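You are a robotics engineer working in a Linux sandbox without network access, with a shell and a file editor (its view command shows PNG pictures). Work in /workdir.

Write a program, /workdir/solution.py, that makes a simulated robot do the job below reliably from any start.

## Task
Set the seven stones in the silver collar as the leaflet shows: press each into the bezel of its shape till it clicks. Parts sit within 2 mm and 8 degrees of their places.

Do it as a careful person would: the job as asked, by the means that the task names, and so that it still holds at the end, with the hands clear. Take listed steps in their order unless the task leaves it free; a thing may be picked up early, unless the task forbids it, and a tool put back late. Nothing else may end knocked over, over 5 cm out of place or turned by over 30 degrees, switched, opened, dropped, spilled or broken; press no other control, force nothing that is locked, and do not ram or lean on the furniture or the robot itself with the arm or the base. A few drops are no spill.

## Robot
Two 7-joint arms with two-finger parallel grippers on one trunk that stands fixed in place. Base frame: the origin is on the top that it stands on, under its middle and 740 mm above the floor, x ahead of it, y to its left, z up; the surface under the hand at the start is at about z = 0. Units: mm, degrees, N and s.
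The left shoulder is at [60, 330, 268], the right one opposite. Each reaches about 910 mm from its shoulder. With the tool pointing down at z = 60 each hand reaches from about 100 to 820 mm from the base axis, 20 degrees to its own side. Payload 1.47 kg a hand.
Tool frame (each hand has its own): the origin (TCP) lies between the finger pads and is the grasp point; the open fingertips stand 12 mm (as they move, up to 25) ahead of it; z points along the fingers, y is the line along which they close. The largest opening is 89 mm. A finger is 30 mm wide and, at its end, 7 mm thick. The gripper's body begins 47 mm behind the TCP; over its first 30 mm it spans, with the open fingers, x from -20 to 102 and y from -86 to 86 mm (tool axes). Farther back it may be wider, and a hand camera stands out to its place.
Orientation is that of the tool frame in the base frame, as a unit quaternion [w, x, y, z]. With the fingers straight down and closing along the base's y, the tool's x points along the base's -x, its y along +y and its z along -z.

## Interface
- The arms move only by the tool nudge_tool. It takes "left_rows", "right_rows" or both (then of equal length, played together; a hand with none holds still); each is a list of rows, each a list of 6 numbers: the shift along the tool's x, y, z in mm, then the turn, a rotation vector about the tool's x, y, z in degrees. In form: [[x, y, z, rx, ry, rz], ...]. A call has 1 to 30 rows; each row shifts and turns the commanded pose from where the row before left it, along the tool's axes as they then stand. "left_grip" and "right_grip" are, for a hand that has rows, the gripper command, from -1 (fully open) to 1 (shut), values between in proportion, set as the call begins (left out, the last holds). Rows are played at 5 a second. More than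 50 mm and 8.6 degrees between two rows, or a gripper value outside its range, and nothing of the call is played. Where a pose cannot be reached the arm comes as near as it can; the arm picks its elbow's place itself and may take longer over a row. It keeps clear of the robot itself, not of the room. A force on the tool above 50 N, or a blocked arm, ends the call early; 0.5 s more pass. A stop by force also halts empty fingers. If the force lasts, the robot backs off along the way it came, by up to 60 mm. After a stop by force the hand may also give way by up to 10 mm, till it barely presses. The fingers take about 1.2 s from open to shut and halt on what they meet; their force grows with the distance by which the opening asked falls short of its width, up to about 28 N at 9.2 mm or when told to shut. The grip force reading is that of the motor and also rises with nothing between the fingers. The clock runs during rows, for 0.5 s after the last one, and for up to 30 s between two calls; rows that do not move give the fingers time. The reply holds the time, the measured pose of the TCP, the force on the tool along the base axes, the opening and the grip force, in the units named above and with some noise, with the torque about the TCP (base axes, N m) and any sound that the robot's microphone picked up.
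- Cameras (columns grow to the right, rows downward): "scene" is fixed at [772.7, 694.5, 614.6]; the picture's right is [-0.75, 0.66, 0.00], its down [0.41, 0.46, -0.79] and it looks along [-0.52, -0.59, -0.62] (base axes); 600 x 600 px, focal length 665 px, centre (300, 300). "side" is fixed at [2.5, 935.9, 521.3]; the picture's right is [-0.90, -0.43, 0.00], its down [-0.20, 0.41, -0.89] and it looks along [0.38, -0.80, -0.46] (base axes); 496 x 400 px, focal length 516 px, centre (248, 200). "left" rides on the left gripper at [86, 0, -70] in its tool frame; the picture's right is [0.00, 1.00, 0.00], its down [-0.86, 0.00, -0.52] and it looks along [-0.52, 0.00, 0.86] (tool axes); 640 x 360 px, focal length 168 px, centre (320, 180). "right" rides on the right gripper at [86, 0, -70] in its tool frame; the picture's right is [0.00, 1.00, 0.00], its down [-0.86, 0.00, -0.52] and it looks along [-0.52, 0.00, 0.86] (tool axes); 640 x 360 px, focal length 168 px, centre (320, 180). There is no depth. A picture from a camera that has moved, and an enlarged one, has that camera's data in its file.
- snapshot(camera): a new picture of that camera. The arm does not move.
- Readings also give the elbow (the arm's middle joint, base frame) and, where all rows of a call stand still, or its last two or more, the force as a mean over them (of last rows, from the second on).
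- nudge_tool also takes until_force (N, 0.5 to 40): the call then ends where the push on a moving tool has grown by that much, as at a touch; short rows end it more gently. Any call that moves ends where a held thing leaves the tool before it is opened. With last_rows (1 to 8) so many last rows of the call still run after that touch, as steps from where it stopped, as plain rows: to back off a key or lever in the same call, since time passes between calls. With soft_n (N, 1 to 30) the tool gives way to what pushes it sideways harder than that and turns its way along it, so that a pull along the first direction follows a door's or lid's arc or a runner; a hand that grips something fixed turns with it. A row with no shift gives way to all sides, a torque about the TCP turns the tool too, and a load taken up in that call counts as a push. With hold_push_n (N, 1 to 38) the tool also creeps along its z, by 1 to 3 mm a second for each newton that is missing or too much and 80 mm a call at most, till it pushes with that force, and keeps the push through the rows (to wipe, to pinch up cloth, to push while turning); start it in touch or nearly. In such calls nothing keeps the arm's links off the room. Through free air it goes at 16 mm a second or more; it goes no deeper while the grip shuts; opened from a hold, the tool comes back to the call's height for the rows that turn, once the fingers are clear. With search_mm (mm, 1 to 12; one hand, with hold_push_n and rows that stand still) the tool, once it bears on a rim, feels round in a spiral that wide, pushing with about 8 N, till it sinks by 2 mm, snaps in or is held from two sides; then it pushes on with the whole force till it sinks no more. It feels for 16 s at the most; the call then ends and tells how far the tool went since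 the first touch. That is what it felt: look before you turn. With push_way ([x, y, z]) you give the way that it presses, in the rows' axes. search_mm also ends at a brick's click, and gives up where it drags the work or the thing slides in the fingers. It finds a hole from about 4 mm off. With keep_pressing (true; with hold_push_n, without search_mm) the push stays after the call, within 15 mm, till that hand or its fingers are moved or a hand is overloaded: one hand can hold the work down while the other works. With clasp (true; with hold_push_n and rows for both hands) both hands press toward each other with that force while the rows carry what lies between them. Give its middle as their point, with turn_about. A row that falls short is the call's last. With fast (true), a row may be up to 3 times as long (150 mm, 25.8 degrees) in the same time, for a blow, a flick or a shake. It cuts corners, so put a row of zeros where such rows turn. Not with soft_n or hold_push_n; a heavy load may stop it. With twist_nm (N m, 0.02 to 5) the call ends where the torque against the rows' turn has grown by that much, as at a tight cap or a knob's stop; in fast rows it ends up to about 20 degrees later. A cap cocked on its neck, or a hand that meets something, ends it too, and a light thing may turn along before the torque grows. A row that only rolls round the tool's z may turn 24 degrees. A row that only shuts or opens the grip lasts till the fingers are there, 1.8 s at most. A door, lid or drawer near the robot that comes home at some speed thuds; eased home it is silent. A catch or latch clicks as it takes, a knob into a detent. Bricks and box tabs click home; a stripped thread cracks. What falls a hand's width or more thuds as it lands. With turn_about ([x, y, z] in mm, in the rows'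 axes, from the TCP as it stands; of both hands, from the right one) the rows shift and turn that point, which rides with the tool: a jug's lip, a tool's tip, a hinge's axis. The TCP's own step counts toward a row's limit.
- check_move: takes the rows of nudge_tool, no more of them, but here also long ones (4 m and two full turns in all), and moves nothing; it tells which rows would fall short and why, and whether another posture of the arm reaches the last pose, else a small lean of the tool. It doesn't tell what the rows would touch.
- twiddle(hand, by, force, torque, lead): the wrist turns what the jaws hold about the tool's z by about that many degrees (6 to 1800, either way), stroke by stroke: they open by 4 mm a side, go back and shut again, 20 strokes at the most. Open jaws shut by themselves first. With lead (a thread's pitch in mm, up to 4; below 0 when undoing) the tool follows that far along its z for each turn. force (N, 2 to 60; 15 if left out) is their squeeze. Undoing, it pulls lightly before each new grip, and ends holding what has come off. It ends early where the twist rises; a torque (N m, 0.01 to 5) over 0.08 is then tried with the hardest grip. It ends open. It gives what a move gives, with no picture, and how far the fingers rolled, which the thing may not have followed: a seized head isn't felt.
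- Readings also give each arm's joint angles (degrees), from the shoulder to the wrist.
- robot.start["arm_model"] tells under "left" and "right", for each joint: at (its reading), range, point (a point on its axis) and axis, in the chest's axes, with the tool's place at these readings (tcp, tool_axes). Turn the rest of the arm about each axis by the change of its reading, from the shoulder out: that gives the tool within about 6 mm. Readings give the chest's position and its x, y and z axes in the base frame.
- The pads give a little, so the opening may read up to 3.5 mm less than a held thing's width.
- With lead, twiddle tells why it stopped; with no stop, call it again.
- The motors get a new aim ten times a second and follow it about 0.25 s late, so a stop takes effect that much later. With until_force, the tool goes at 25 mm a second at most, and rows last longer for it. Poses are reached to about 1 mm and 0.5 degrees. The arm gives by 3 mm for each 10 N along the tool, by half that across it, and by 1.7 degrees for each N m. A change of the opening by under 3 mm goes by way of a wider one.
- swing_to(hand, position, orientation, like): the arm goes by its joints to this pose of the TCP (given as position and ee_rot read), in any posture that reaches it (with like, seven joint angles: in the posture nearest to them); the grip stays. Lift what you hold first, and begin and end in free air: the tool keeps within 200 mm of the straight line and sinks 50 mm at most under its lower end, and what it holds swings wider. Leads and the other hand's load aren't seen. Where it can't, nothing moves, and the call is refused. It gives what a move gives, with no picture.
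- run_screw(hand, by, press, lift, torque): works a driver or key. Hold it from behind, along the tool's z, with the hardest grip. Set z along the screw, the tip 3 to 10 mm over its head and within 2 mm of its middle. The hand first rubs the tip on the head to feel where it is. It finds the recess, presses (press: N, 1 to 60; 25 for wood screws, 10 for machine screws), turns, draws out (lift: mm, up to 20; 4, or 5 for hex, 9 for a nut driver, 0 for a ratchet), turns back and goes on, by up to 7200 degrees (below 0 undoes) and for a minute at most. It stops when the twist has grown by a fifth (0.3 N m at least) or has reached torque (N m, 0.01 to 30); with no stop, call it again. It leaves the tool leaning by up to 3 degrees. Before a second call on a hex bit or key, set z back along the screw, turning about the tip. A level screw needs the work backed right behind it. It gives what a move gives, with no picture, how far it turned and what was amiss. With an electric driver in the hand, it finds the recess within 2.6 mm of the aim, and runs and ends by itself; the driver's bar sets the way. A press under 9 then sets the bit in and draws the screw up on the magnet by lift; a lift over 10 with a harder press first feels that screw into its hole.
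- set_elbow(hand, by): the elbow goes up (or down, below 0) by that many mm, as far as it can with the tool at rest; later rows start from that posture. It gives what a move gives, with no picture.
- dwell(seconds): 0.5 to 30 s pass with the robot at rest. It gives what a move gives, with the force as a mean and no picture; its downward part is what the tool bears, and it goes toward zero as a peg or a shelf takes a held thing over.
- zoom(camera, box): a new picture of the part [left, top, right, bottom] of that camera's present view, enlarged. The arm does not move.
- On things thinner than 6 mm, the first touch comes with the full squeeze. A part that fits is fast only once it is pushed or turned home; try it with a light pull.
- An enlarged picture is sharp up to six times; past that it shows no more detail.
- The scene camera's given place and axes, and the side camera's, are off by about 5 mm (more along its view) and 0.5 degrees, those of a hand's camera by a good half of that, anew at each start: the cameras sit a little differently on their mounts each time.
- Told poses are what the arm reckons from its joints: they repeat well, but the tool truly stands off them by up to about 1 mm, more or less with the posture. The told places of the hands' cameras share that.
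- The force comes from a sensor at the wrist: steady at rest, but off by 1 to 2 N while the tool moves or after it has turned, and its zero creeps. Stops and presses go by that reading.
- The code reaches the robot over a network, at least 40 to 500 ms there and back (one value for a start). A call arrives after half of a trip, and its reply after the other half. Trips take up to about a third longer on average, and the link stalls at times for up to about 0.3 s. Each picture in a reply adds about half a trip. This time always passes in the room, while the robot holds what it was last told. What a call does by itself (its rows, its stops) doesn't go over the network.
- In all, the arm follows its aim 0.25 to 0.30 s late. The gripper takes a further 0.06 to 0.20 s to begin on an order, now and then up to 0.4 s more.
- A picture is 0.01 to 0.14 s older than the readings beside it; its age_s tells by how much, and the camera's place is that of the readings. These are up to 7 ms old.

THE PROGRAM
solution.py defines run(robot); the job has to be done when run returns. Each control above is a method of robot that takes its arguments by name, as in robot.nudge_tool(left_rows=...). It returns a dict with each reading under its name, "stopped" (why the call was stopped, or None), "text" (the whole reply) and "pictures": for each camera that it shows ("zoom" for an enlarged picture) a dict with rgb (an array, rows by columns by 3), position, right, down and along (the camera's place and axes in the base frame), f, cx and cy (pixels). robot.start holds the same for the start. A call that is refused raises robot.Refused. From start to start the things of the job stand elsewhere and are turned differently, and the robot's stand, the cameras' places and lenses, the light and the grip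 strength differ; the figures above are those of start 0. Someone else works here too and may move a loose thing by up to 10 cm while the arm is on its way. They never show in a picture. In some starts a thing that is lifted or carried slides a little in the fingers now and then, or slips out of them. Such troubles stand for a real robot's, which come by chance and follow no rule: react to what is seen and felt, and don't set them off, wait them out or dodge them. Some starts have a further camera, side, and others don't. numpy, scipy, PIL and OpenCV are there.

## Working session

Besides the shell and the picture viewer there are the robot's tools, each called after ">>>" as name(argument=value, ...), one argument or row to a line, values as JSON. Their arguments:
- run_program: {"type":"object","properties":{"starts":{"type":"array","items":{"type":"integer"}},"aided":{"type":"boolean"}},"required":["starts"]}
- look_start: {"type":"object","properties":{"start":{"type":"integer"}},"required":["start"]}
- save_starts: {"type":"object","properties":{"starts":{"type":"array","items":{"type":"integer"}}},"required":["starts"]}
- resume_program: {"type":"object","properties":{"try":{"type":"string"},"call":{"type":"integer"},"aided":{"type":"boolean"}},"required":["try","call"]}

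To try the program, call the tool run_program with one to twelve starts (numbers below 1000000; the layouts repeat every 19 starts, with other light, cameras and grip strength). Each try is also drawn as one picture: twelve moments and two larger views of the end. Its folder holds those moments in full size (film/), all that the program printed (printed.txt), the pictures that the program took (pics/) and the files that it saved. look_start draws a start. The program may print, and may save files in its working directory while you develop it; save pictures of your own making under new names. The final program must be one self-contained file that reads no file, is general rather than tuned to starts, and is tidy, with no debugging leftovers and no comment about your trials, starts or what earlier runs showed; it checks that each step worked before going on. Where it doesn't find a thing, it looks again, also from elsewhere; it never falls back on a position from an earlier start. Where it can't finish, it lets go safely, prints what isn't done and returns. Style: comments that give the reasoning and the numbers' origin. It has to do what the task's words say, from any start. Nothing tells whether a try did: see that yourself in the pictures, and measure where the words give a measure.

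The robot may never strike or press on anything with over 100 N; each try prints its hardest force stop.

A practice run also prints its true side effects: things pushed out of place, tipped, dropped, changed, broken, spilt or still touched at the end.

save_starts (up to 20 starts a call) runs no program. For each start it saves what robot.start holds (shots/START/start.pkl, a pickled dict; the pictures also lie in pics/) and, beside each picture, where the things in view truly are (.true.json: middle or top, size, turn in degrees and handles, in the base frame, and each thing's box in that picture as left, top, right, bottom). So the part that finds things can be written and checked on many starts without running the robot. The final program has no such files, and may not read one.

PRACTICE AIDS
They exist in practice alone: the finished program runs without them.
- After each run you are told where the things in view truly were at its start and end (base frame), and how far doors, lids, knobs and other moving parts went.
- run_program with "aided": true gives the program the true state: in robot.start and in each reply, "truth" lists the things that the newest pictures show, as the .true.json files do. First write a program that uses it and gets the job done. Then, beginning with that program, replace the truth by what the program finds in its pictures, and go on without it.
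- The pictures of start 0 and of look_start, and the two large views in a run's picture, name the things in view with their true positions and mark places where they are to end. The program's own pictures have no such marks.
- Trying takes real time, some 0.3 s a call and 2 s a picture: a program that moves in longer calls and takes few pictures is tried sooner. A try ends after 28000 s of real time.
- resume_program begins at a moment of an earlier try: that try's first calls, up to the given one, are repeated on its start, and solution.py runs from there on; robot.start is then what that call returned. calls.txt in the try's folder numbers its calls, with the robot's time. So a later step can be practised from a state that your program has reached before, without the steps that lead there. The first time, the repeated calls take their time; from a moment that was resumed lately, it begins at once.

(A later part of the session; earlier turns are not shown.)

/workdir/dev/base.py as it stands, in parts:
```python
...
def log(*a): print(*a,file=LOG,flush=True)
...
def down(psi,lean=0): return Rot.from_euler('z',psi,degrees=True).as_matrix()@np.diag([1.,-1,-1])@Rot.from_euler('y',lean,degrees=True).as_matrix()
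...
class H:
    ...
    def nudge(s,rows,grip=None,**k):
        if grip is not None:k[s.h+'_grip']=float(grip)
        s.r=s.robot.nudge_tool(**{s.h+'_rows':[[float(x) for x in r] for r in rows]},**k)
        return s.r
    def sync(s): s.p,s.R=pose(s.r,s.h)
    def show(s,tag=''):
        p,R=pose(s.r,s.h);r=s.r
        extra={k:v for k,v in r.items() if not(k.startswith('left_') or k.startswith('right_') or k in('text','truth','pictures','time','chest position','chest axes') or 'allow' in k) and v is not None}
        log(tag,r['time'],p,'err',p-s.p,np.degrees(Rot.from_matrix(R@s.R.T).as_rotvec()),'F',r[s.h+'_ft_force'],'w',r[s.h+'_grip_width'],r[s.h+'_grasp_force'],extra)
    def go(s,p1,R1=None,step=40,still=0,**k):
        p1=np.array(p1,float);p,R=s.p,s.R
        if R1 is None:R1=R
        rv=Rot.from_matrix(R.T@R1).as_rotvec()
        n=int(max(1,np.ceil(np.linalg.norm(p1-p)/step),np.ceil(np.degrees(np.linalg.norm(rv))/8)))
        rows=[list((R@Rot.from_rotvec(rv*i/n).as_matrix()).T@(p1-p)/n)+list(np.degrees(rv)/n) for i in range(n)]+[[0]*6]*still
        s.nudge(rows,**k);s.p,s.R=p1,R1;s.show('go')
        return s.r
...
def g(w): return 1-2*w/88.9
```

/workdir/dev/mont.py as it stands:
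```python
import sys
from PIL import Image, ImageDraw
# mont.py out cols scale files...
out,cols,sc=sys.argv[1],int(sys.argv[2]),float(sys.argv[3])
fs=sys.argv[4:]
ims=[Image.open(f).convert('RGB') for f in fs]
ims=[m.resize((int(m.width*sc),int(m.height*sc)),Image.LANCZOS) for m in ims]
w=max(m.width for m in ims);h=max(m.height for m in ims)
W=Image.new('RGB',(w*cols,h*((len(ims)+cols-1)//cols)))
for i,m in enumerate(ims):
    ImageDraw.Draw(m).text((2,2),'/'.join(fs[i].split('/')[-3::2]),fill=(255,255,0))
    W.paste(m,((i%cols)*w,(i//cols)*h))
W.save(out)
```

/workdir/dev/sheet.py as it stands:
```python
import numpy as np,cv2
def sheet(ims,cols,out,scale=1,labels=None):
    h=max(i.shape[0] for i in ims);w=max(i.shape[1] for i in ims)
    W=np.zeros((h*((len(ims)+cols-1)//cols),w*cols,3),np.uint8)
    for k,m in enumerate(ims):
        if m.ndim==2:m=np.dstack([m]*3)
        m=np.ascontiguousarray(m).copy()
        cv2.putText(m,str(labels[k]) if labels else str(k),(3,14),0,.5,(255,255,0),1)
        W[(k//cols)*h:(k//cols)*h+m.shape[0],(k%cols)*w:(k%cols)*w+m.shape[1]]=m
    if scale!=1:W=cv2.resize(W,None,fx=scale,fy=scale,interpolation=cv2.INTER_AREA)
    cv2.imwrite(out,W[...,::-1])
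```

```bash
cd /workdir; sed -E 's/\] \[[^]]*\] F/] F/' runs/004_start0/log.txt | cut -c1-330; cd dev;  python3 -c "
import pickle;from sheet import *
L=pickle.load(open('../runs/004_start0/shots_left.pkl','rb'))
sheet([s['rgb'][0:300,130:510] for s in L[:20]],5,'a.png')"
```

```text
go 4.6 [210.2 197.4  90.7] err [ 0.9 -0.6  0.7] F [0.6, 0.2, -0.7] w 31.7 0.1 {}
go 7.3 [209.7 197.5  30.2] err [ 0.4 -0.5  0.2] F [0.3, 0.1, -0.9] w 31.7 0.0 {}
go 8.7 [208.8 198.1  30.5] err [-0.1 -0.4  0.7] F [0.4, -0.2, -0.9] w 31.7 0.1 {}
go 10.1 [208.9 198.1  30.5] err [-0.5 -0.3  1.2] F [0.5, -0.2, -1.0] w 31.7 0.1 {}
shut 12.5 [209.  197.9  29.5] err [-0.4 -0.5  0.2] F [0.4, -0.3, -0.9] w 18.0 27.7 {}
go 13.9 [209.7 197.7  75.1] err [ 0.3 -0.7  0.8] F [0.4, -0.1, -1.1] w 18.0 28.0 {}
go 16.8 [370.2 246.1  75.3] err [ 0.2 -0.1  0.3] F [0.4, -0.2, -0.9] w 18.0 27.7 {}
go 18.1 [370.8 245.8  60.1] err [ 0.8 -0.4  0.6] F [0.3, 0.1, -1.2] w 18.0 27.5 {}
go 19.4 [369.  245.9  58.9] err [-0.2 -0.7  0. ] F [0.3, -0.1, -1.2] w 18.0 27.5 {}
go 20.8 [370.9 246.2  59.9] err [ 0.7 -0.7  0.4] F [0.6, -0.1, -0.9] w 18.0 28.1 {}
go 22.8 [370.6 246.   59. ] err [ 0.4 -0.9  0.5] F [0.6, -0.3, -0.9] w 18.0 28.3 {}
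go 24.2 [370.7 246.   57.9] err [ 0.5 -0.9  0.4] F [0.8, -0.1, -0.9] w 18.0 27.6 {}
go 25.6 [370.7 246.2  56.8] err [ 0.5 -0.7  0.3] F [0.6, -0.4, -1.3] w 18.0 27.8 {}
go 27.0 [370.7 246.1  55.8] err [ 0.5 -0.8  0.3] F [0.4, -0.2, -1.0] w 18.0 27.6 {}
go 28.5 [370.7 246.3  54.9] err [ 0.5 -0.6  0.4] F [0.6, -0.3, -0.7] w 18.0 28.4 {}
go 29.8 [370.8 246.2  54.6] err [ 0.6 -0.7  1.1] F [-0.1, 0.2, 1.5] w 18.0 27.5 {}
go 31.1 [370.3 246.2  53.5] err [ 0.1 -0.7  1. ] F [-0.1, 0.5, 1.5] w 18.0 27.9 {'heard': 'snap'}
go 32.5 [370.3 246.2  53.5] err [ 0.1 -0.7  2. ] F [-0.6, 0.4, 2.6] w 18.0 27.9 {}
go 33.9 [370.4 246.2  53.5] err [ 0.2 -0.7  3. ] F [-1.7, 1.1, 5.7] w 18.0 27.6 {}
go 35.3 [370.4 246.1  53.4] err [ 0.2 -0.8  3.9] F [-2.6, 1.7, 8.5] w 18.0 27.6 {}
go 36.6 [370.4 246.1  53.4] err [ 0.2 -0.8  4.9] F [-3.8, 2.4, 11.7] w 18.0 27.7 {}
go 38.0 [370.5 246.1  53.4] err [ 0.3 -0.8  5.9] F [-4.7, 2.9, 14.7] w 18.0 27.6 {}
go 39.3 [370.6 246.   53.3] err [ 0.4 -0.9  6.8] F [-5.3, 3.3, 16.8] w 18.0 27.5 {}
go 42.7 [370.6 246.4  56.1] err [ 0.4 -0.5  0.6] F [-0.3, -0.3, 0.1] w 18.0 27.8 {'heard': 'pop'}
open 44.6 [370.7 246.4  56.1] err [0.1 0.  0. ] F [-0.2, 0.1, 0.1] w 23.8 0.0 {}
go 45.8 [370.6 246.3  86.6] err [ 0.  -0.1  0.5] F [0.3, 0.2, 0.1] w 23.8 0.0 {}

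go 48.9 [223.3  42.4  89.2] err [ 0.  -1.2 -0.8] F [0.1, -0.3, 0.2] w 34.9 0.0 {}
go 50.5 [223.7  43.1  29.9] err [ 0.4 -0.5 -0.1] F [0.0, -0.2, 0.3] w 34.9 0.1 {}
go 51.9 [223.7  43.2  29.7] err [ 0.8 -0.9 -0.4] F [-0.1, 0.0, 0.2] w 34.9 0.2 {}
go 53.4 [222.9  43.8  29.8] err [ 0.4 -0.7 -0.6] F [-0.2, 0.1, 0.1] w 34.9 0.1 {}
shut 55.7 [222.9  43.8  29.7] err [ 0.4 -0.7 -0.7] F [-0.1, 0.1, 0.3] w 20.9 27.9 {}
go 57.1 [223.1  44.2  74.9] err [ 0.6 -0.3 -0.5] F [-0.3, -0.2, 0.1] w 20.9 27.5 {}
go 59.4 [338.7 103.2  74.4] err [ 0.5  0.2 -0.6] F [-0.4, 0.0, 0.3] w 7.2 1.5 {}
go 60.6 [338.4 103.2  74.4] err [ 0.2  0.2 14.9] F [0.0, 0.0, 0.0] w 0.0 23.0 {'stopped': 'stopped in row 1 (left hand): the held thing left the tool; the commanded pose is now the measured one', 'stopped in row 1 (left hand)': 'the held thing left the tool; the commanded pose is now the measured one'}
go 61.9 [337.9 103.3  59.3] err [-0.1  0.5 14.7] F [0.0, 0.0, 0.3] w 0.0 22.5 {}
go 63.2 [338.6 102.2  59.1] err [ 0.3 -0.3 14.3] F [-0.4, -0.1, 0.3] w 0.0 22.0 {}
push 66.3 [338.7 102.2  52.4] err [ 0.4 -0.3  7.6] F [-4.1, 5.2, 19.9] w 0.0 21.9 {}
go 69.6 [338.1 102.9  54.8] err [-0.6  0.7 -6.6] F [0.1, 0.3, -0.1] w 0.0 22.4 {}
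open 71.3 [338.2 103.   54.7] err [ 0.1  0.1 -0.1] F [0.2, 0.3, 0.0] w 26.6 0.0 {}
go 72.5 [338.3 102.6  84.1] err [ 0.2 -0.3 -0.7] F [-0.1, -0.1, -0.3] w 26.6 0.0 {}

go 76.5 [400.  399.4  98.9] err [ 0.  -0.6 -1.1] F [0.2, 0.1, -0.1] w 26.6 0.0 {}
go 79.8 [454.8 465.   89.9] err [ 0.4 -0.8 -0.1] F [-0.5, 0.0, 0.2] w 33.8 0.1 {}
go 82.2 [454.4 465.8  30. ] err [0. 0. 0.] F [-0.2, -0.2, 0.2] w 33.8 0.0 {}
go 83.5 [454.4 465.6  30. ] err [ 0.  -0.2  0. ] F [0.0, 0.0, 0.2] w 33.8 0.0 {}
go 84.8 [454.4 465.6  30. ] err [ 0.  -0.4  0. ] F [-0.2, 0.0, 0.3] w 33.8 0.0 {}
shut 87.1 [454.4 465.6  29.9] err [ 0.  -0.4 -0.1] F [-0.1, -0.1, 0.2] w 20.2 27.8 {}
go 88.5 [454.3 466.3  74.5] err [-0.1  0.3 -0.5] F [0.0, -0.2, 0.1] w 20.2 28.1 {}
go 91.7 [380.4 299.5  80.4] err [ 0.4 -0.5  0.4] F [0.0, 0.0, 0.0] w 20.2 27.7 {}
go 93.8 [311.7 211.1  75. ] err [ 0.2 -0.5  0. ] F [0.0, -0.3, -0.2] w 20.2 28.5 {}
go 95.2 [311.9 212.4  59.6] err [0.4 0.8 0.1] F [0.1, -0.1, -0.1] w 20.2 28.1 {}
go 96.6 [312.2 210.9  59.8] err [1.1 0.1 0.4] F [0.0, -0.1, -0.3] w 20.2 28.2 {}
go 98.0 [311.3 211.3  59.8] err [ 0.9 -0.2  0.7] F [0.0, -0.5, -0.1] w 20.2 27.9 {}
go 100.0 [311.4 211.1  58.5] err [ 1.  -0.4  0.4] F [0.3, -0.1, -0.3] w 20.2 28.0 {}
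go 101.4 [311.3 211.5  57.5] err [ 0.9 -0.   0.4] F [0.1, 0.1, -0.1] w 20.2 27.4 {}
go 102.7 [311.3 211.3  56.6] err [ 0.9 -0.2  0.5] F [-0.1, -0.4, -0.4] w 20.2 27.9 {}
go 104.0 [311.2 211.4  55.7] err [ 0.8 -0.1  0.6] F [-0.3, -0.6, 0.2] w 20.2 28.0 {}
go 105.5 [311.1 211.2  54.9] err [ 0.7 -0.3  0.8] F [-0.1, -0.4, 2.1] w 20.2 27.5 {}
go 106.9 [310.8 211.5  53.8] err [ 0.4 -0.   0.7] F [-0.7, 0.5, 2.5] w 20.2 27.9 {'heard': 'snap'}
go 108.2 [310.8 211.5  53.8] err [ 0.4 -0.   1.7] F [-1.0, 0.1, 3.8] w 20.2 27.7 {}
go 109.6 [310.8 211.5  53.8] err [ 0.4 -0.   2.7] F [-2.2, 1.2, 6.7] w 20.2 27.8 {}
go 110.9 [310.8 211.5  53.8] err [ 0.4 -0.   3.7] F [-2.7, 1.6, 9.6] w 20.2 27.6 {}
go 112.2 [310.9 211.5  53.8] err [ 0.5 -0.   4.7] F [-3.7, 2.8, 13.4] w 20.2 27.7 {}
go 113.6 [310.9 211.5  53.8] err [ 0.5 -0.   5.7] F [-5.0, 3.5, 16.5] w 20.2 27.9 {}
go 114.9 [311.1 211.5  53.3] err [ 0.7 -0.   6.2] F [-5.7, 4.5, 19.6] w 20.2 27.8 {}
go 116.3 [311.  211.4  53.4] err [ 0.6 -0.1  7.3] F [-6.9, 5.2, 23.1] w 20.2 27.9 {}
go 119.6 [311.  211.7  55.6] err [0.6 0.2 0.5] F [-0.3, 0.1, 0.0] w 20.2 27.9 {'heard': 'pop'}
open 121.5 [311.1 211.6  55.6] err [ 0.1 -0.1  0. ] F [-0.1, -0.1, -0.2] w 25.6 0.0 {}
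go 122.7 [311.  211.4  85.8] err [ 0.  -0.3  0.2] F [-0.1, 0.2, 0.2] w 25.6 0.1 {}

go 125.9 [186.2 151.5  88.8] err [-0.2  0.5 -1.2] F [-0.3, 0.0, -0.2] w 31.7 0.1 {}
go 127.4 [186.  151.3  29.1] err [-0.4  0.3 -0.9] F [-0.3, 0.4, 0.1] w 31.7 0.1 {}
go 128.9 [187.1 150.3  30.3] err [ 0.3 -0.4 -0.6] F [-0.2, 0.0, -0.1] w 31.7 0.0 {}
go 130.3 [186.  151.3  29.9] err [-0.1 -0.1 -0.7] F [0.1, -0.1, -0.2] w 31.7 0.0 {}
shut 132.7 [186.  151.4  29.8] err [-0.1  0.  -0.8] F [-0.1, -0.2, 0.0] w 18.0 27.8 {}
go 134.0 [185.2 151.4  74.8] err [-0.9  0.  -0.8] F [0.1, 0.1, 0.0] w 18.0 27.5 {}
go 136.9 [371.5  93.9  75.1] err [ 0.  -0.8  0.1] F [-0.4, 0.2, 0.0] w 18.0 28.1 {}
go 138.4 [371.4  94.9  59.3] err [-0.1  0.2 -0.2] F [-0.1, 0.0, 0.0] w 18.0 27.9 {}
go 139.7 [371.5  94.8  59.5] err [-0.1  0.3 -0.2] F [-0.2, 0.1, 0.0] w 18.0 27.9 {}
go 141.1 [371.5  94.8  59.5] err [-0.1  0.4 -0.2] F [-0.2, 0.1, 0.2] w 18.0 28.1 {}
search 144.3 [370.4  94.4  53.5] err [-1.2  0.  -6.2] F [-1.2, 0.6, 1.1] w 18.0 28.2 {'stopped': 'stopped in row 5 (left hand): it sank and bears again, or is held from two sides; the commanded pose is now the measured one', 'the left tool went since the first touch': [-0.2, 0.3, -1.2], 'heard': 'snap', 'stopped in row 5 (left h
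go 148.0 [370.9  93.9  62.6] err [ 0.5 -0.5  0.1] F [0.1, -0.1, -0.3] w 18.0 27.5 {'heard': 'pop'}
open 149.6 [370.8  93.9  62.5] err [-0.1  0.  -0.1] F [-0.2, 0.1, -0.2] w 23.8 0.1 {}
go 150.7 [369.9  94.2  92.2] err [-1.   0.3 -0.4] F [0.0, 0.0, -0.2] w 23.8 0.0 {}

go 154.4 [380.1 169.7 129.6] err [ 0.1 -0.3 -0.4] F [0.4, 0.1, -0.1] w 23.8 0.1 {}
```

View /workdir/dev/a.png

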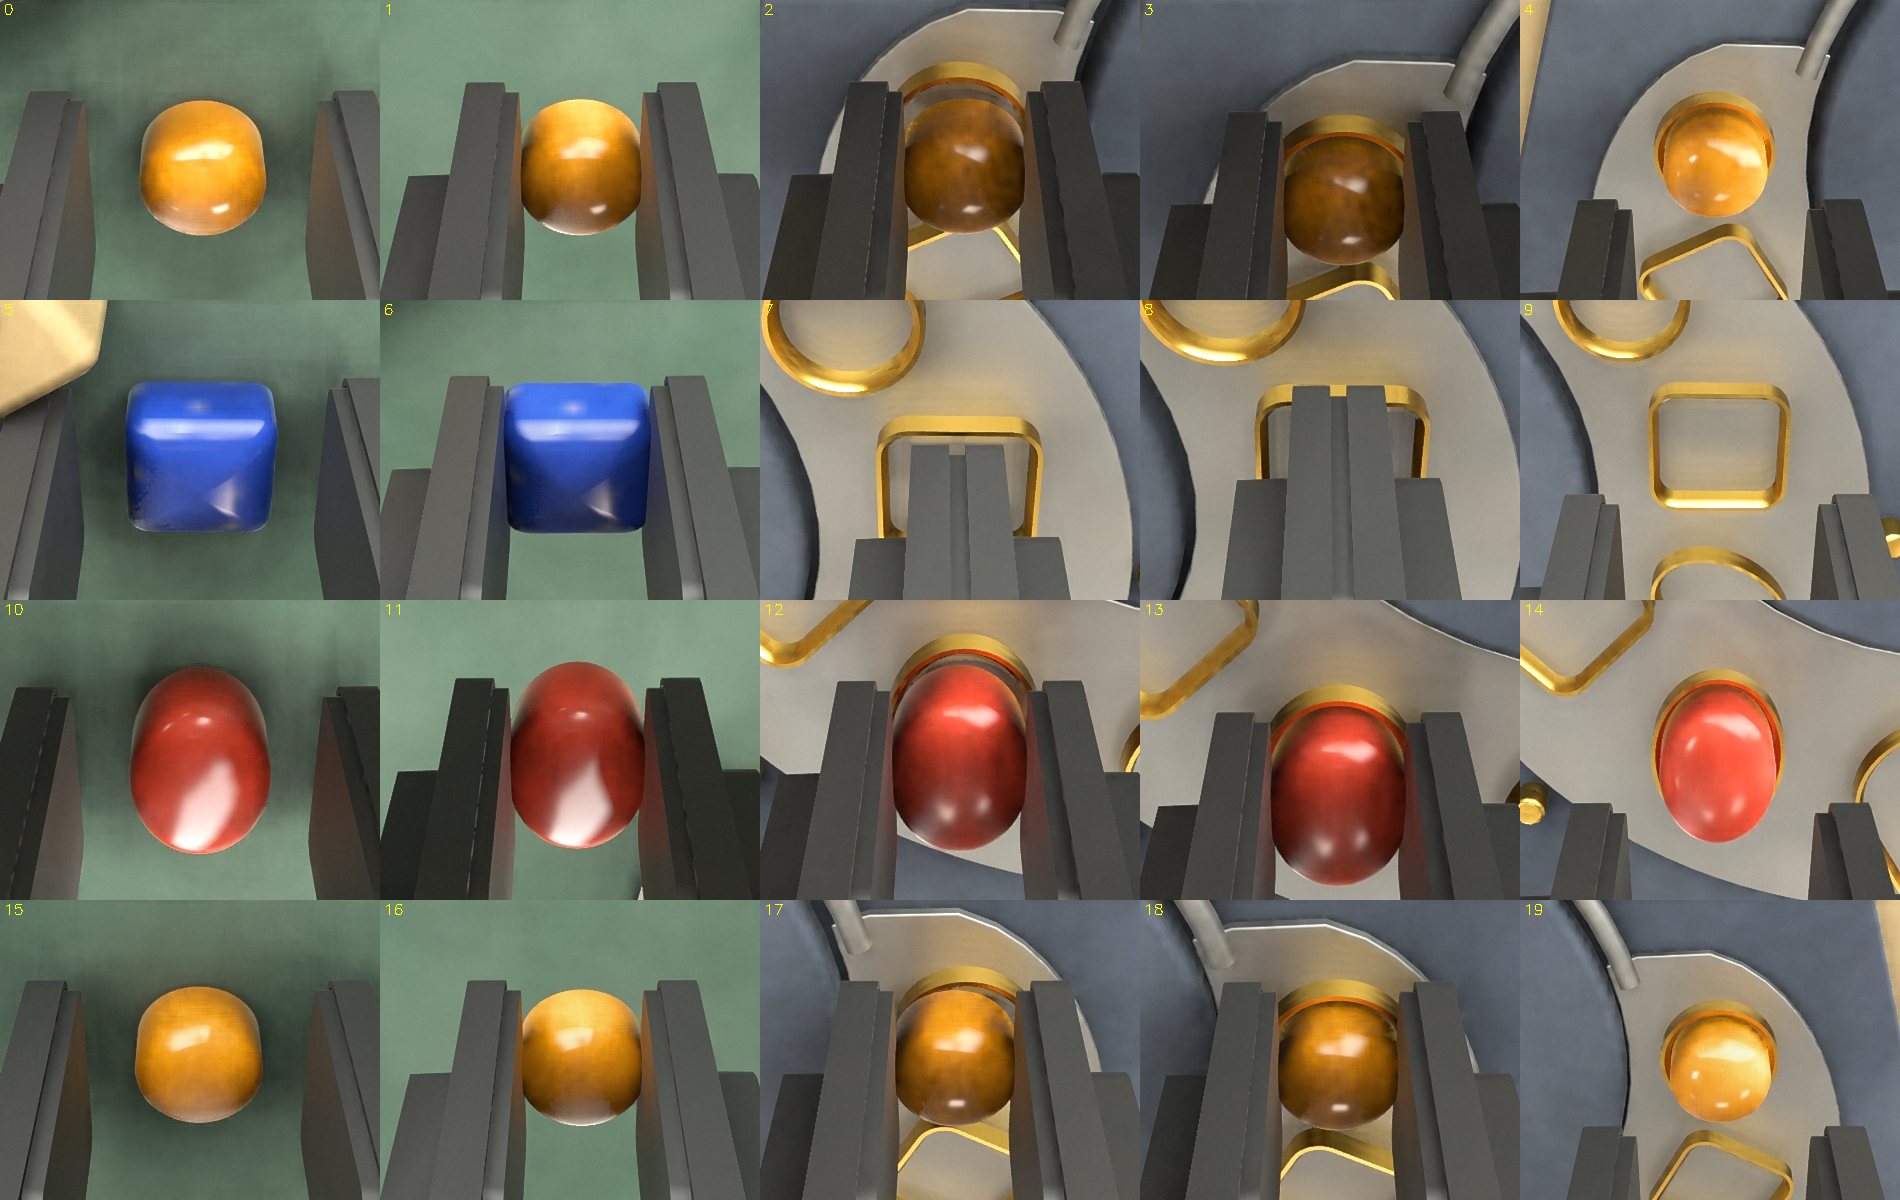

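```bash
cd /workdir; cat dev/base.py > solution.py; cat >> solution.py <<'E'
import re
def run(robot):
    L=H(robot,'left');Rr=H(robot,'right')
    def J(h): log('    q',h.r[h.h+'_joint angles'],h.r[h.h+'_elbow'])
    def chk(h,path):
        p,R=h.p,h.R;rows=[]
        for p1,R1 in path:
            p1=np.array(p1,float);rows.append([float(v) for v in np.r_[R.T@(p1-p),np.degrees(Rot.from_matrix(R.T@R1).as_rotvec())]]);p,R=p1,R1
        t=robot.check_move(**{h.h+'_rows':rows})['text']
        if t.startswith('every'):return 'ok'
        m=re.search(r'row (\d+): ([^;]*); short by ([\d.]+)',t);why.add(m[2]);return m[2].split()[-1][:4]+m[1]+':'+m[3][:-2]
    why=set()
    Rr.go([330,-380,400],down(90));Rr.go([330,-380,480],down(0));J(Rr)
    robot.snapshot(camera='right')
    L.go([350,300,200],down(270));L.go([350,330,100],down(360));J(L)
    def lean(az,a): return Rot.from_rotvec(np.radians(a)*np.array([-np.sin(az),np.cos(az),0])).as_matrix()
    t0=time.time()
    for az in (0,-50):
        a=np.radians(az);u=np.array([np.cos(a),np.sin(a),0]);S=np.array([60,330,0.])
        for ln in (0,15,30):
            for ps in (0,90):
                log(az,ln,ps,[(r,chk(L,[(S+u*300+[0,0,70],lean(a,ln)@down(az+ps)),(S+u*r+[0,0,70],lean(a,ln)@down(az+ps)),(S+u*r+[0,0,30],lean(a,ln)@down(az+ps)),(S+u*r+[0,0,70],lean(a,ln)@down(az+ps)),([330,50,70],down(az+ps))])) for r in (95,115,135,160,190)])
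    a=np.radians(-30);u=np.array([np.cos(a),np.sin(a),0])
    for ln in (0,-15,-30,-45):
        log(ln,[(r,chk(L,[(S+u*300+[0,0,70],lean(a,ln)@down(-30)),(S+u*r+[0,0,70],lean(a,ln)@down(-30)),(S+u*r+[0,0,30],lean(a,ln)@down(-30))])) for r in (690,715,770,820,900)])
    log(why,time.time()-t0)
    for P in ([250,330,70],[200,330,70],[170,330,70],[170,330,30],[170,330,70],[300,300,70],[330,170,80]):
        L.go(P,down(0));J(L)
    L.nudge([[0]*6],grip=g(20))
    for P,z in (([385,170],58),([440,250],52),([310,300],32)):
        L.go([P[0],P[1],80],down(-90 if P[0]>400 else 0)) if P[0]>320 else L.go([310,325,80],down(0))
        L.go([L.p[0],L.p[1],z]);L.nudge([[0]*6]*8,hold_push_n=4);L.show('touch');L.sync();L.go(L.p+[0,0,40])
    L.go([330,380,480],down(0));J(L);robot.snapshot(camera='left')
    Rr.go([330,-150,200],down(30));Rr.go([300,0,70],down(60));J(Rr)
    for P in ([115,240],[104,192],[157,329],[164,344],[124,106],[56,173],[100,0],[130,0]):
        log(P,[chk(Rr,[(P+[70],down(ps)),(P+[30],down(ps))]) for ps in (-45,0,90,135,180)])
    log(why)
    Rr.go([164,344,70],down(60));J(Rr);robot.snapshot(camera='scene');robot.snapshot(camera='side')
    Rr.go([330,-200,150],down(0));J(Rr)
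E
```

```text
(no output)
```

>>> run_program(
  starts=[0],
  aided=true,
)

```text
start 0: the program ran to its end; ended at 122 s after 153 calls; force stops 0; side effects: none; picture: runs/005_start0/film.png
truly, at the start (base frame, mm): teardrop stone middle [461.0, -115.0, 11.0], turned 149.0 degrees; oval stone middle [454.0, 466.0, 6.0], turned -167.0 degrees; oval stone middle [369.0, -165.0, 10.0], turned 110.0 degrees; square stone middle [169.0, 432.0, 9.0], turned 1.0 degrees; square stone middle [223.0, 44.0, 6.0], turned -77.0 degrees; round stone middle [209.0, 198.0, 6.0], turned -171.0 degrees; round stone middle [186.0, 151.0, 6.0], turned 50.0 degrees; beige stone mat middle [412.0, -99.0, 3.0], turned -111.0 degrees; silver collar middle [363.0, 170.0, 25.0], turned -90.0 degrees; leaflet middle [597.0, 224.0, 133.0], turned -86.0 degrees; beige stone mat middle [254.0, 431.0, 3.0], turned -66.0 degrees
truly, at the end (base frame, mm): teardrop stone middle [461.0, -115.0, 11.0], turned 149.0 degrees; oval stone middle [454.0, 466.0, 6.0], turned -167.0 degrees; oval stone middle [369.0, -165.0, 10.0], turned 110.0 degrees; square stone middle [169.0, 432.0, 9.0], turned 1.0 degrees; square stone middle [223.0, 44.0, 6.0], turned -77.0 degrees; round stone middle [209.0, 198.0, 6.0], turned -171.0 degrees; round stone middle [186.0, 151.0, 6.0], turned 50.0 degrees; beige stone mat middle [412.0, -99.0, 3.0], turned -111.0 degrees
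```

```bash
cd /workdir; sed -E 's/\] \[[^]]*\] F/] F/' runs/005_start0/log.txt | cut -c1-330; cd runs/005_start0/pics; python3 /workdir/dev/mont.py /workdir/dev/a.png 2 1 $(ls *.png | grep -v ^000)
```

```text
go 3.2 [ 329.3 -380.4  400. ] err [-0.7 -0.4  0. ] F [-0.2, 0.9, -1.5] w 88.9 0.0 {}
go 6.5 [ 329.6 -380.3  480. ] err [-0.4 -0.3  0. ] F [-0.5, 1.4, -2.1] w 88.9 0.1 {}
    q [13.6, -32.1, -13.4, 102.4, -7.6, 108.7, -0.2] [-46.1, -368.1, 543.2]
go 10.6 [350.4 299.6 200.5] err [ 0.4 -0.4  0.5] F [0.3, -0.2, -0.4] w 88.9 0.1 {}
go 13.9 [350.  330.3 101.1] err [0.  0.3 1.1] F [0.3, 0.1, -1.0] w 88.9 0.1 {}
    q [8.2, -23.3, -9.2, 162.5, -5.3, 40.8, 3.8] [-6.1, 348.0, 558.0]
0 0 0 [(95, 'shou2:63'), (115, 'shou2:44'), (135, 'shou2:23'), (160, 'shou3:37'), (190, 'ok')]
0 0 90 [(95, 'body2:67'), (115, 'shou2:45'), (135, 'body2:26'), (160, 'shou3:37'), (190, 'ok')]
0 15 0 [(95, 'body2:10'), (115, 'ok'), (135, 'ok'), (160, 'ok'), (190, 'ok')]
0 15 90 [(95, 'body2:47'), (115, 'body2:28'), (135, 'body2:8'), (160, 'ok'), (190, 'ok')]
0 30 0 [(95, 'ok'), (115, 'ok'), (135, 'ok'), (160, 'ok'), (190, 'ok')]
0 30 90 [(95, 'body2:41'), (115, 'body2:20'), (135, 'body3:36'), (160, 'ok'), (190, 'ok')]
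-50 0 0 [(95, 'shou2:63'), (115, 'shou2:44'), (135, 'shou2:23'), (160, 'shou3:37'), (190, 'ok')]
-50 0 90 [(95, 'shou2:63'), (115, 'shou2:44'), (135, 'shou2:23'), (160, 'shou3:37'), (190, 'ok')]
-50 15 0 [(95, 'body2:4'), (115, 'ok'), (135, 'ok'), (160, 'ok'), (190, 'ok')]
-50 15 90 [(95, 'body2:41'), (115, 'body2:22'), (135, 'body3:22'), (160, 'ok'), (190, 'ok')]
-50 30 0 [(95, 'ok'), (115, 'ok'), (135, 'ok'), (160, 'ok'), (190, 'ok')]
-50 30 90 [(95, 'body2:35'), (115, 'body2:15'), (135, 'ok'), (160, 'ok'), (190, 'ok')]
0 [(690, 'ok'), (715, 'ok'), (770, 'stre2:47'), (820, 'stre2:98'), (900, 'stre2:177')]
-15 [(690, 'ok'), (715, 'ok'), (770, 'ok'), (820, 'stre2:34'), (900, 'stre2:114')]
-30 [(690, 'ok'), (715, 'ok'), (770, 'ok'), (820, 'shou2:28'), (900, 'shou2:108')]
-45 [(690, 'ok'), (715, 'ok'), (770, 'ok'), (820, 'ok'), (900, 'shou2:71')]
{'the arm is stretched', 'joint 2, 4 at its end (1 is at the shoulder)', 'joint 1 at its end (1 is at the shoulder)', "the arm would meet the robot's body"} 61.77620792388916
go 52.0 [249.8 329.7  70.7] err [-0.2 -0.3  0.7] F [0.7, -0.1, -1.2] w 88.9 0.1 {}
    q [23.1, -54.4, -38.1, 181.1, -38.2, 53.3, 23.7] [-123.9, 444.1, 472.0]
go 54.0 [218.6 330.   71.6] err [18.6  0.   1.6] F [0.4, 0.1, -0.8] w 88.9 0.0 {'left hand out of reach, approached as far as the arm can': 'row 2 (row 2: joint 2, 4 at its end (1 is at the shoulder); short by 18.0 mm and 0.0 degrees)'}
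    q [47.1, -115.6, -75.1, 181.1, -74.2, 115.4, 48.4] [-87.1, 561.9, 154.1]
go 55.1 [217.1 330.1  72.7] err [47.1  0.1  2.7] F [0.5, 0.0, -1.0] w 88.9 0.1 {'left hand out of reach, approached as far as the arm can': 'row 1 (row 1: joint 2, 4 at its end (1 is at the shoulder); short by 29.0 mm and 0.0 degrees)'}
    q [46.9, -115.8, -74.5, 181.3, -73.6, 115.6, 48.3] [-88.0, 562.1, 152.8]
go 56.3 [218.1 329.9  68.3] err [48.1 -0.1 38.3] F [0.6, -0.1, -1.0] w 88.9 0.1 {'left hand out of reach, approached as far as the arm can': 'row 1 (row 1: joint 2, 4 at its end (1 is at the shoulder); short by 36.0 mm and 0.0 degrees)'}
    q [47.5, -115.5, -76.5, 181.1, -75.5, 115.9, 48.9] [-85.0, 562.9, 153.0]
go 57.4 [218.9 330.2 107.7] err [48.9  0.2 37.7] F [0.3, 0.0, -1.1] w 88.9 0.1 {}
    q [55.0, -108.8, -58.9, 176.8, -59.6, 111.0, 52.1] [-67.1, 590.0, 199.0]
go 59.2 [348.8 299.5 106.3] err [48.8 -0.5 36.3] F [0.6, 0.1, -1.2] w 88.9 0.1 {}
    q [85.0, -86.6, -71.8, 154.3, -71.4, 95.3, 60.6] [84.0, 625.0, 302.2]
go 61.0 [379.1 169.2 116.3] err [49.1 -0.8 36.3] F [0.2, -0.2, -1.0] w 88.9 0.1 {}
    q [115.3, -77.2, -75.5, 141.8, -70.1, 89.1, 78.4] [227.1, 564.0, 346.1]
go 64.5 [434.  169.5 114.9] err [49.  -0.5 34.9] F [0.3, -0.2, -1.2] w 20.2 0.0 {}
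go 65.7 [433.4 169.9  93.4] err [48.4 -0.1 35.4] F [0.3, -0.2, -1.1] w 20.2 0.1 {}
touch 68.2 [433.  169.8  76.9] err [48.  -0.2 18.9] F [0.6, -0.1, -0.8] w 20.2 0.0 {}
go 69.4 [433.  169.3 117. ] err [ 0.  -0.5  0.1] F [0.1, 0.0, -1.1] w 20.2 0.0 {}
go 72.8 [439.8 249.6  79.7] err [-0.2 -0.4 -0.3] F [0.4, -0.1, -0.6] w 20.2 0.0 {}
go 73.9 [440.  249.6  51.4] err [ 0.  -0.4 -0.6] F [0.2, -0.5, -0.6] w 20.2 0.0 {}
touch 76.5 [440.3 249.7  47.3] err [ 0.3 -0.3 -4.7] F [-1.1, 0.7, 3.8] w 20.2 0.1 {}
go 77.6 [440.  249.8  86. ] err [-0.3  0.1 -1.3] F [0.6, -0.2, -1.0] w 20.2 0.1 {}
go 81.1 [309.6 324.8  78.4] err [-0.4 -0.2 -1.6] F [0.4, -0.2, -1.0] w 20.2 0.1 {}
go 82.5 [309.3 325.1  29.8] err [-0.7  0.1 -2.2] F [0.2, -0.4, -0.6] w 20.2 0.0 {}
touch 85.1 [309.6 325.1  25.4] err [-0.4  0.1 -6.6] F [-0.3, -0.2, 2.6] w 20.2 0.0 {}
go 86.5 [308.6 324.5  63.8] err [-1.  -0.6 -1.6] F [0.5, 0.0, -0.9] w 20.2 0.0 {}
go 89.6 [329.7 379.6 479.4] err [-0.3 -0.4 -0.6] F [0.5, -0.4, -1.0] w 20.2 0.1 {}
    q [83.7, -55.8, -33.3, 98.3, -34.8, 127.0, 40.8] [65.0, 550.2, 469.1]
go 93.4 [ 329.8 -150.   199.9] err [-0.2  0.  -0.1] F [-0.2, 1.0, -1.8] w 88.9 0.0 {}
go 95.7 [300.1   0.   69.9] err [ 0.1  0.  -0.1] F [-0.3, 0.9, -1.8] w 88.9 0.2 {}
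    q [38.0, 4.7, 15.8, 141.3, -2.6, 34.2, -3.8] [110.1, -273.0, 555.9]
[115, 240] ['arm1:21', 'body1:37', 'body1:37', 'body1:69', 'body1:20']
[104, 192] ['ok', 'body2:16', 'body1:21', 'body1:27', 'body2:16']
[157, 329] ['body1:51', 'body1:48', 'body1:72', 'body1:87', 'body1:113']
[164, 344] ['body1:53', 'body1:51', 'body1:81', 'body1:69', 'body1:120']
[124, 106] ['ok', 'ok', 'ok', 'ok', 'ok']
[56, 173] ['ok', 'ok', 'body1:25', 'ok', 'ok']
[100, 0] ['ok', 'ok', 'body2:33', 'ok', 'body1:14']
[130, 0] ['ok', 'ok', 'ok', 'ok', 'ok']
{'joint 1 at its end (1 is at the shoulder)', 'the arm would meet the other arm', 'joint 2, 4 at its end (1 is at the shoulder)', "the arm would meet the robot's body", 'the arm is stretched'}
go 116.2 [199.  257.4  70.6] err [ 35.  -86.6   0.6] F [0.0, 1.1, -1.8] w 88.9 0.1 {'right hand out of reach, approached as far as the arm can': "row 8 (row 8: the arm would meet the robot's body; short by 20.0 mm and 0.0 degrees)"}
    q [62.6, 37.0, 17.3, 93.5, -13.4, 51.5, 25.0] [146.0, -130.9, 472.1]
go 121.5 [ 364.4 -288.2  150. ] err [ 34.4 -88.2   0. ] F [-0.1, 1.1, -2.4] w 88.9 0.1 {}
    q [20.2, -26.9, -12.5, 155.6, -7.0, 51.0, 13.2] [-17.9, -371.1, 552.1]
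```

View /workdir/dev/a.png

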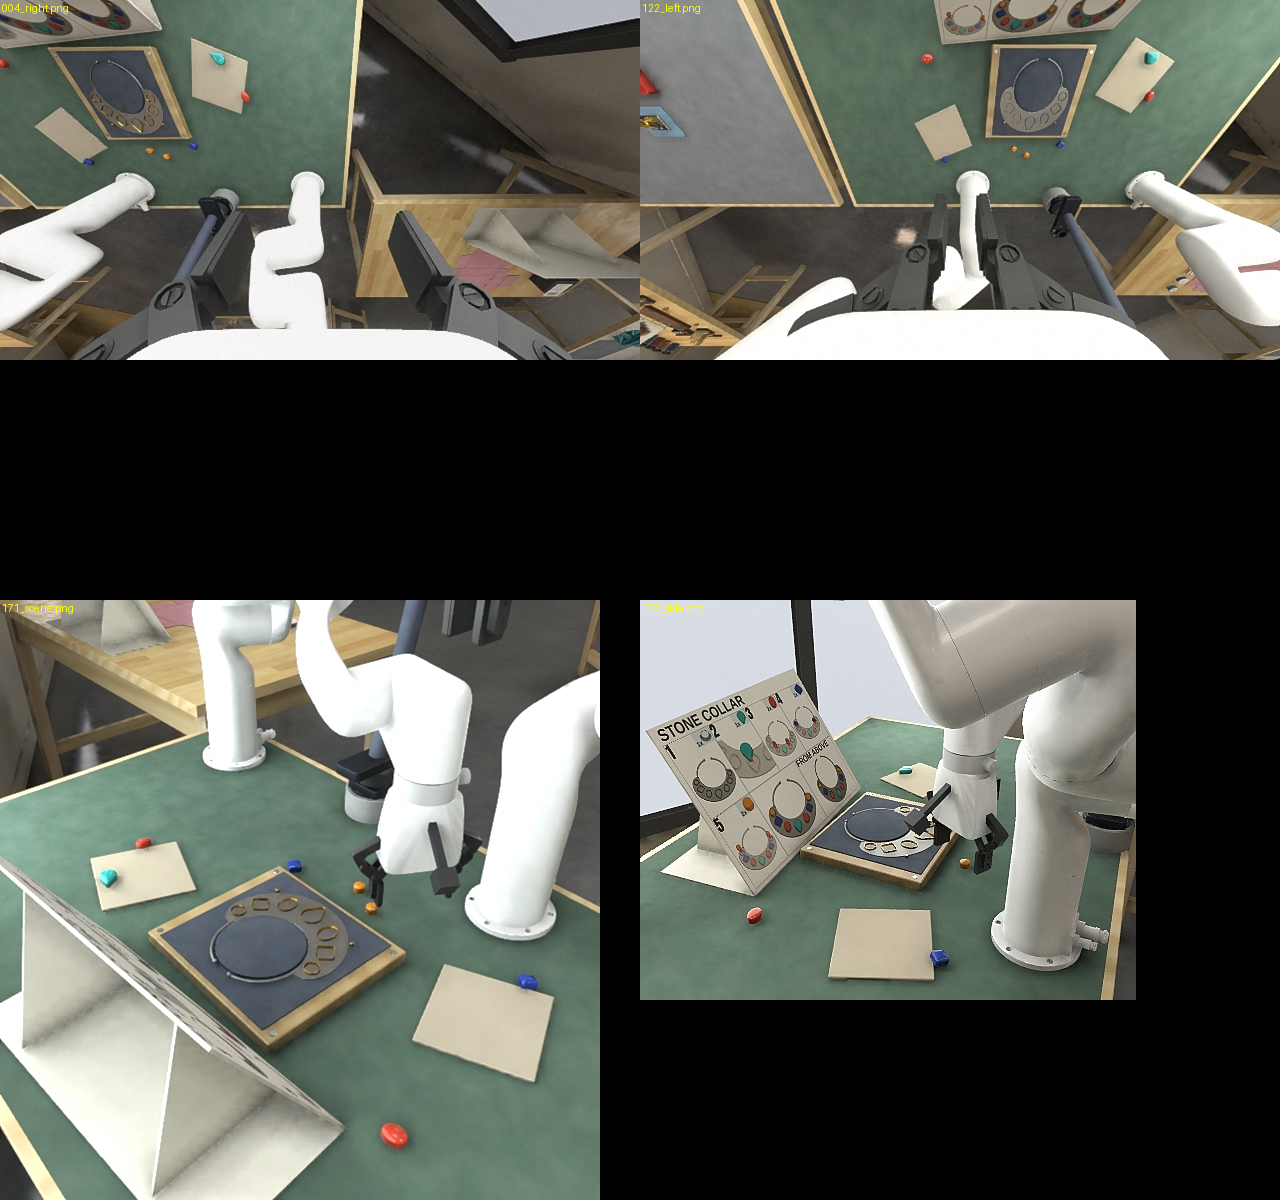

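```bash
cd /workdir/dev; cat > col.py <<'E'
import pickle,json,glob,numpy as np,cv2
from sheet import *
np.set_printoptions(precision=2,suppress=True,linewidth=200)
def proj(s,P):
    d=P-s['position'];z=d@s['along']
    return np.stack([s['cx']+s['f']*(d@s['right'])/z,s['cy']+s['f']*(d@s['down'])/z],-1)-.5
def truth(s):
    th={}
    for f in glob.glob(f'../shots/{s}/pics/*.true.json'):
        for t in json.load(open(f))['things']: th[(t['name'],tuple(t['centre']))]=t
    return list(th.values())
if __name__=='__main__':
  acc={};ims=[]
  for s in range(19):
    st=pickle.load(open(f'../shots/{s}/start.pkl','rb'));T=truth(s)
    print(s,np.round(st['left_joint angles']),np.round(st['right_joint angles']))
    for cam in ('left','right'):
        p=st['pictures'][cam];m=np.log(cv2.GaussianBlur(p['rgb'],(0,0),.7)+6.);ab=np.dstack([m[...,0]-m[...,1],m[...,2]-m[...,1],m[...,1]])
        def at(P):
            uv=proj(p,np.array(P,float)).round().astype(int).reshape(-1,2);uv=uv[(uv>=0).all(1)&(uv<[640,200]).all(1)]
            return ab[uv[:,1],uv[:,0]]
        g=at([(x,y,0) for x in range(150,500,8) for y in range(-420,420,8)]);g=g[(g[:,0]+g[:,1]<-.18)&(g[:,0]<0)];w=np.median(g,0)
        acc.setdefault('table',[]).append(w)
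        for t in T:
            c=np.array(t['centre']);pts={t['name']:[c+[dx,dy,0] for dx in(-3,0,3) for dy in(-3,0,3)]}
            if 'collar' in t['name'] and s!=17:pts={'velvet':[c+[25,0,0],c+[35,10,0],c+[15,-10,0]],'plate':[c+[-62,0,0],c+[-53,41,0],c+[-53,-41,0]],'wood':[c+[d,sg*118,-5] for d in (-40,0,40) for sg in(1,-1)]}
            if 'leaf' in t['name']: pts={'paper':[c+[-80,d,-100] for d in range(-180,180,10)]}
            for k,v in pts.items():
                q=at(v)
                if len(q):acc.setdefault(k,[]).append(np.median(q,0)-w)
    if s in(1,5,7,8,11,12,14,17,18):ims.append(st['pictures']['left']['rgb'])
  for k,v in acc.items():print(k,len(v),np.percentile(v,[3,50,97],axis=0).T.ravel())
  sheet(ims,3,'a.png')
E
python3 col.py
```

```text
0 [  62.  -30.  -24.  125.  -12.   82. -138.] [  80.  -31.  -49.  126.  -23.   76. -139.]
1 [  48.    8.    4.   91.   -0.   81. -128.] [-68. -23.  36. 124.  14.  75. 143.]
2 [  61.  -24.  -22.  118.   -9.   85. -139.] [  65.  -28.  -25.  118.  -12.   88. -137.]
3 [  40.  -12.   -1.  110.   -0.   82. -141.] [  70.  -49.  -39.  129.  -29.   93. -140.]
4 [  32.   -9.    8.  117.    1.   72. -140.] [  72.  -34.  -58.  126.  -29.   75. -153.]
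5 [  36.  -26.  -17.  131.   -8.   74. -157.] [  62.  -25.  -24.  123.  -10.   81. -138.]
6 [  48.  -15.   -9.  110.   -2.   85. -141.] [  68.  -53.  -39.  131.  -30.   94. -140.]
7 [  40.  -11.   -1.  118.   -0.   73. -141.] [-54. -35.  42. 131.  23.  78. 157.]
8 [  67.  -42.  -36.  122.  -24.   93. -144.] [  36.  -10.    4.  110.    1.   80. -140.]
9 [  28.    6.   10.  101.   -1.   74. -142.] [-56. -39.  34. 129.  21.  85. 150.]
10 [  40.  -12.   -1.  119.   -0.   73. -142.] [  61.  -35.  -24.  125.  -14.   88. -138.]
11 [  61.  -21.  -22.  117.   -8.   83. -139.] [  75.  -41.  -46.  132.  -29.   80. -138.]
12 [  62.  -31.  -24.  123.  -12.   86. -138.] [  64.  -35.  -25.  123.  -14.   90. -138.]
13 [  40.  -14.  -14.  122.   -4.   71. -153.] [  82.  -26.  -50.  123.  -20.   76. -140.]
14 [  38.    2.    9.   94.   -0.   85. -133.] [-85. -15.  -4. 118.  -1.  78.  92.]
15 [  29.   -2.    3.  112.    0.   71. -148.] [  70.  -53.  -39.  130.  -30.   96. -139.]
16 [  39.  -15.  -14.  122.   -4.   72. -153.] [  80.  -33.  -47.  124.  -24.   81. -138.]
17 [  70.  -30.  -29.  119.  -14.   88. -135.] [  82.  -25.  -49.  120.  -19.   77. -140.]
18 [  26.    7.   12.   87.   -2.   86. -141.] [-71. -16.  53. 112.  13.  79. 158.]
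table 38 [-0.25 -0.19 -0.14 -0.16 -0.13 -0.05  4.58  4.84  5.  ]
teardrop stone 29 [-0.8  -0.53 -0.26  0.08  0.11  0.13  0.25  0.46  0.61]
oval stone 56 [ 0.66  0.96  1.2  -0.14 -0.03  0.06 -0.64 -0.24  0.08]
square stone 54 [-0.06  0.03  0.1   0.5   0.69  0.83 -0.75 -0.28  0.14]
round stone 52 [ 0.41  0.57  0.62 -0.9  -0.59 -0.37 -0.23  0.16  0.35]
beige stone mat 62 [ 0.24  0.26  0.27 -0.01  0.    0.02  0.32  0.44  0.54]
velvet 35 [ 0.11  0.12  0.14  0.22  0.24  0.26 -0.45 -0.33 -0.27]
plate 34 [0.2  0.23 0.29 0.   0.08 0.1  0.06 0.18 0.27]
wood 35 [ 0.28  0.33  0.34 -0.17 -0.14 -0.05  0.06  0.3   0.36]
paper 37 [ 0.23  0.24  0.25  0.02  0.03  0.05 -0.33 -0.13  0.23]
silver collar 2 [ 0.12  0.13  0.14  0.26  0.26  0.26 -0.29 -0.26 -0.23]
```

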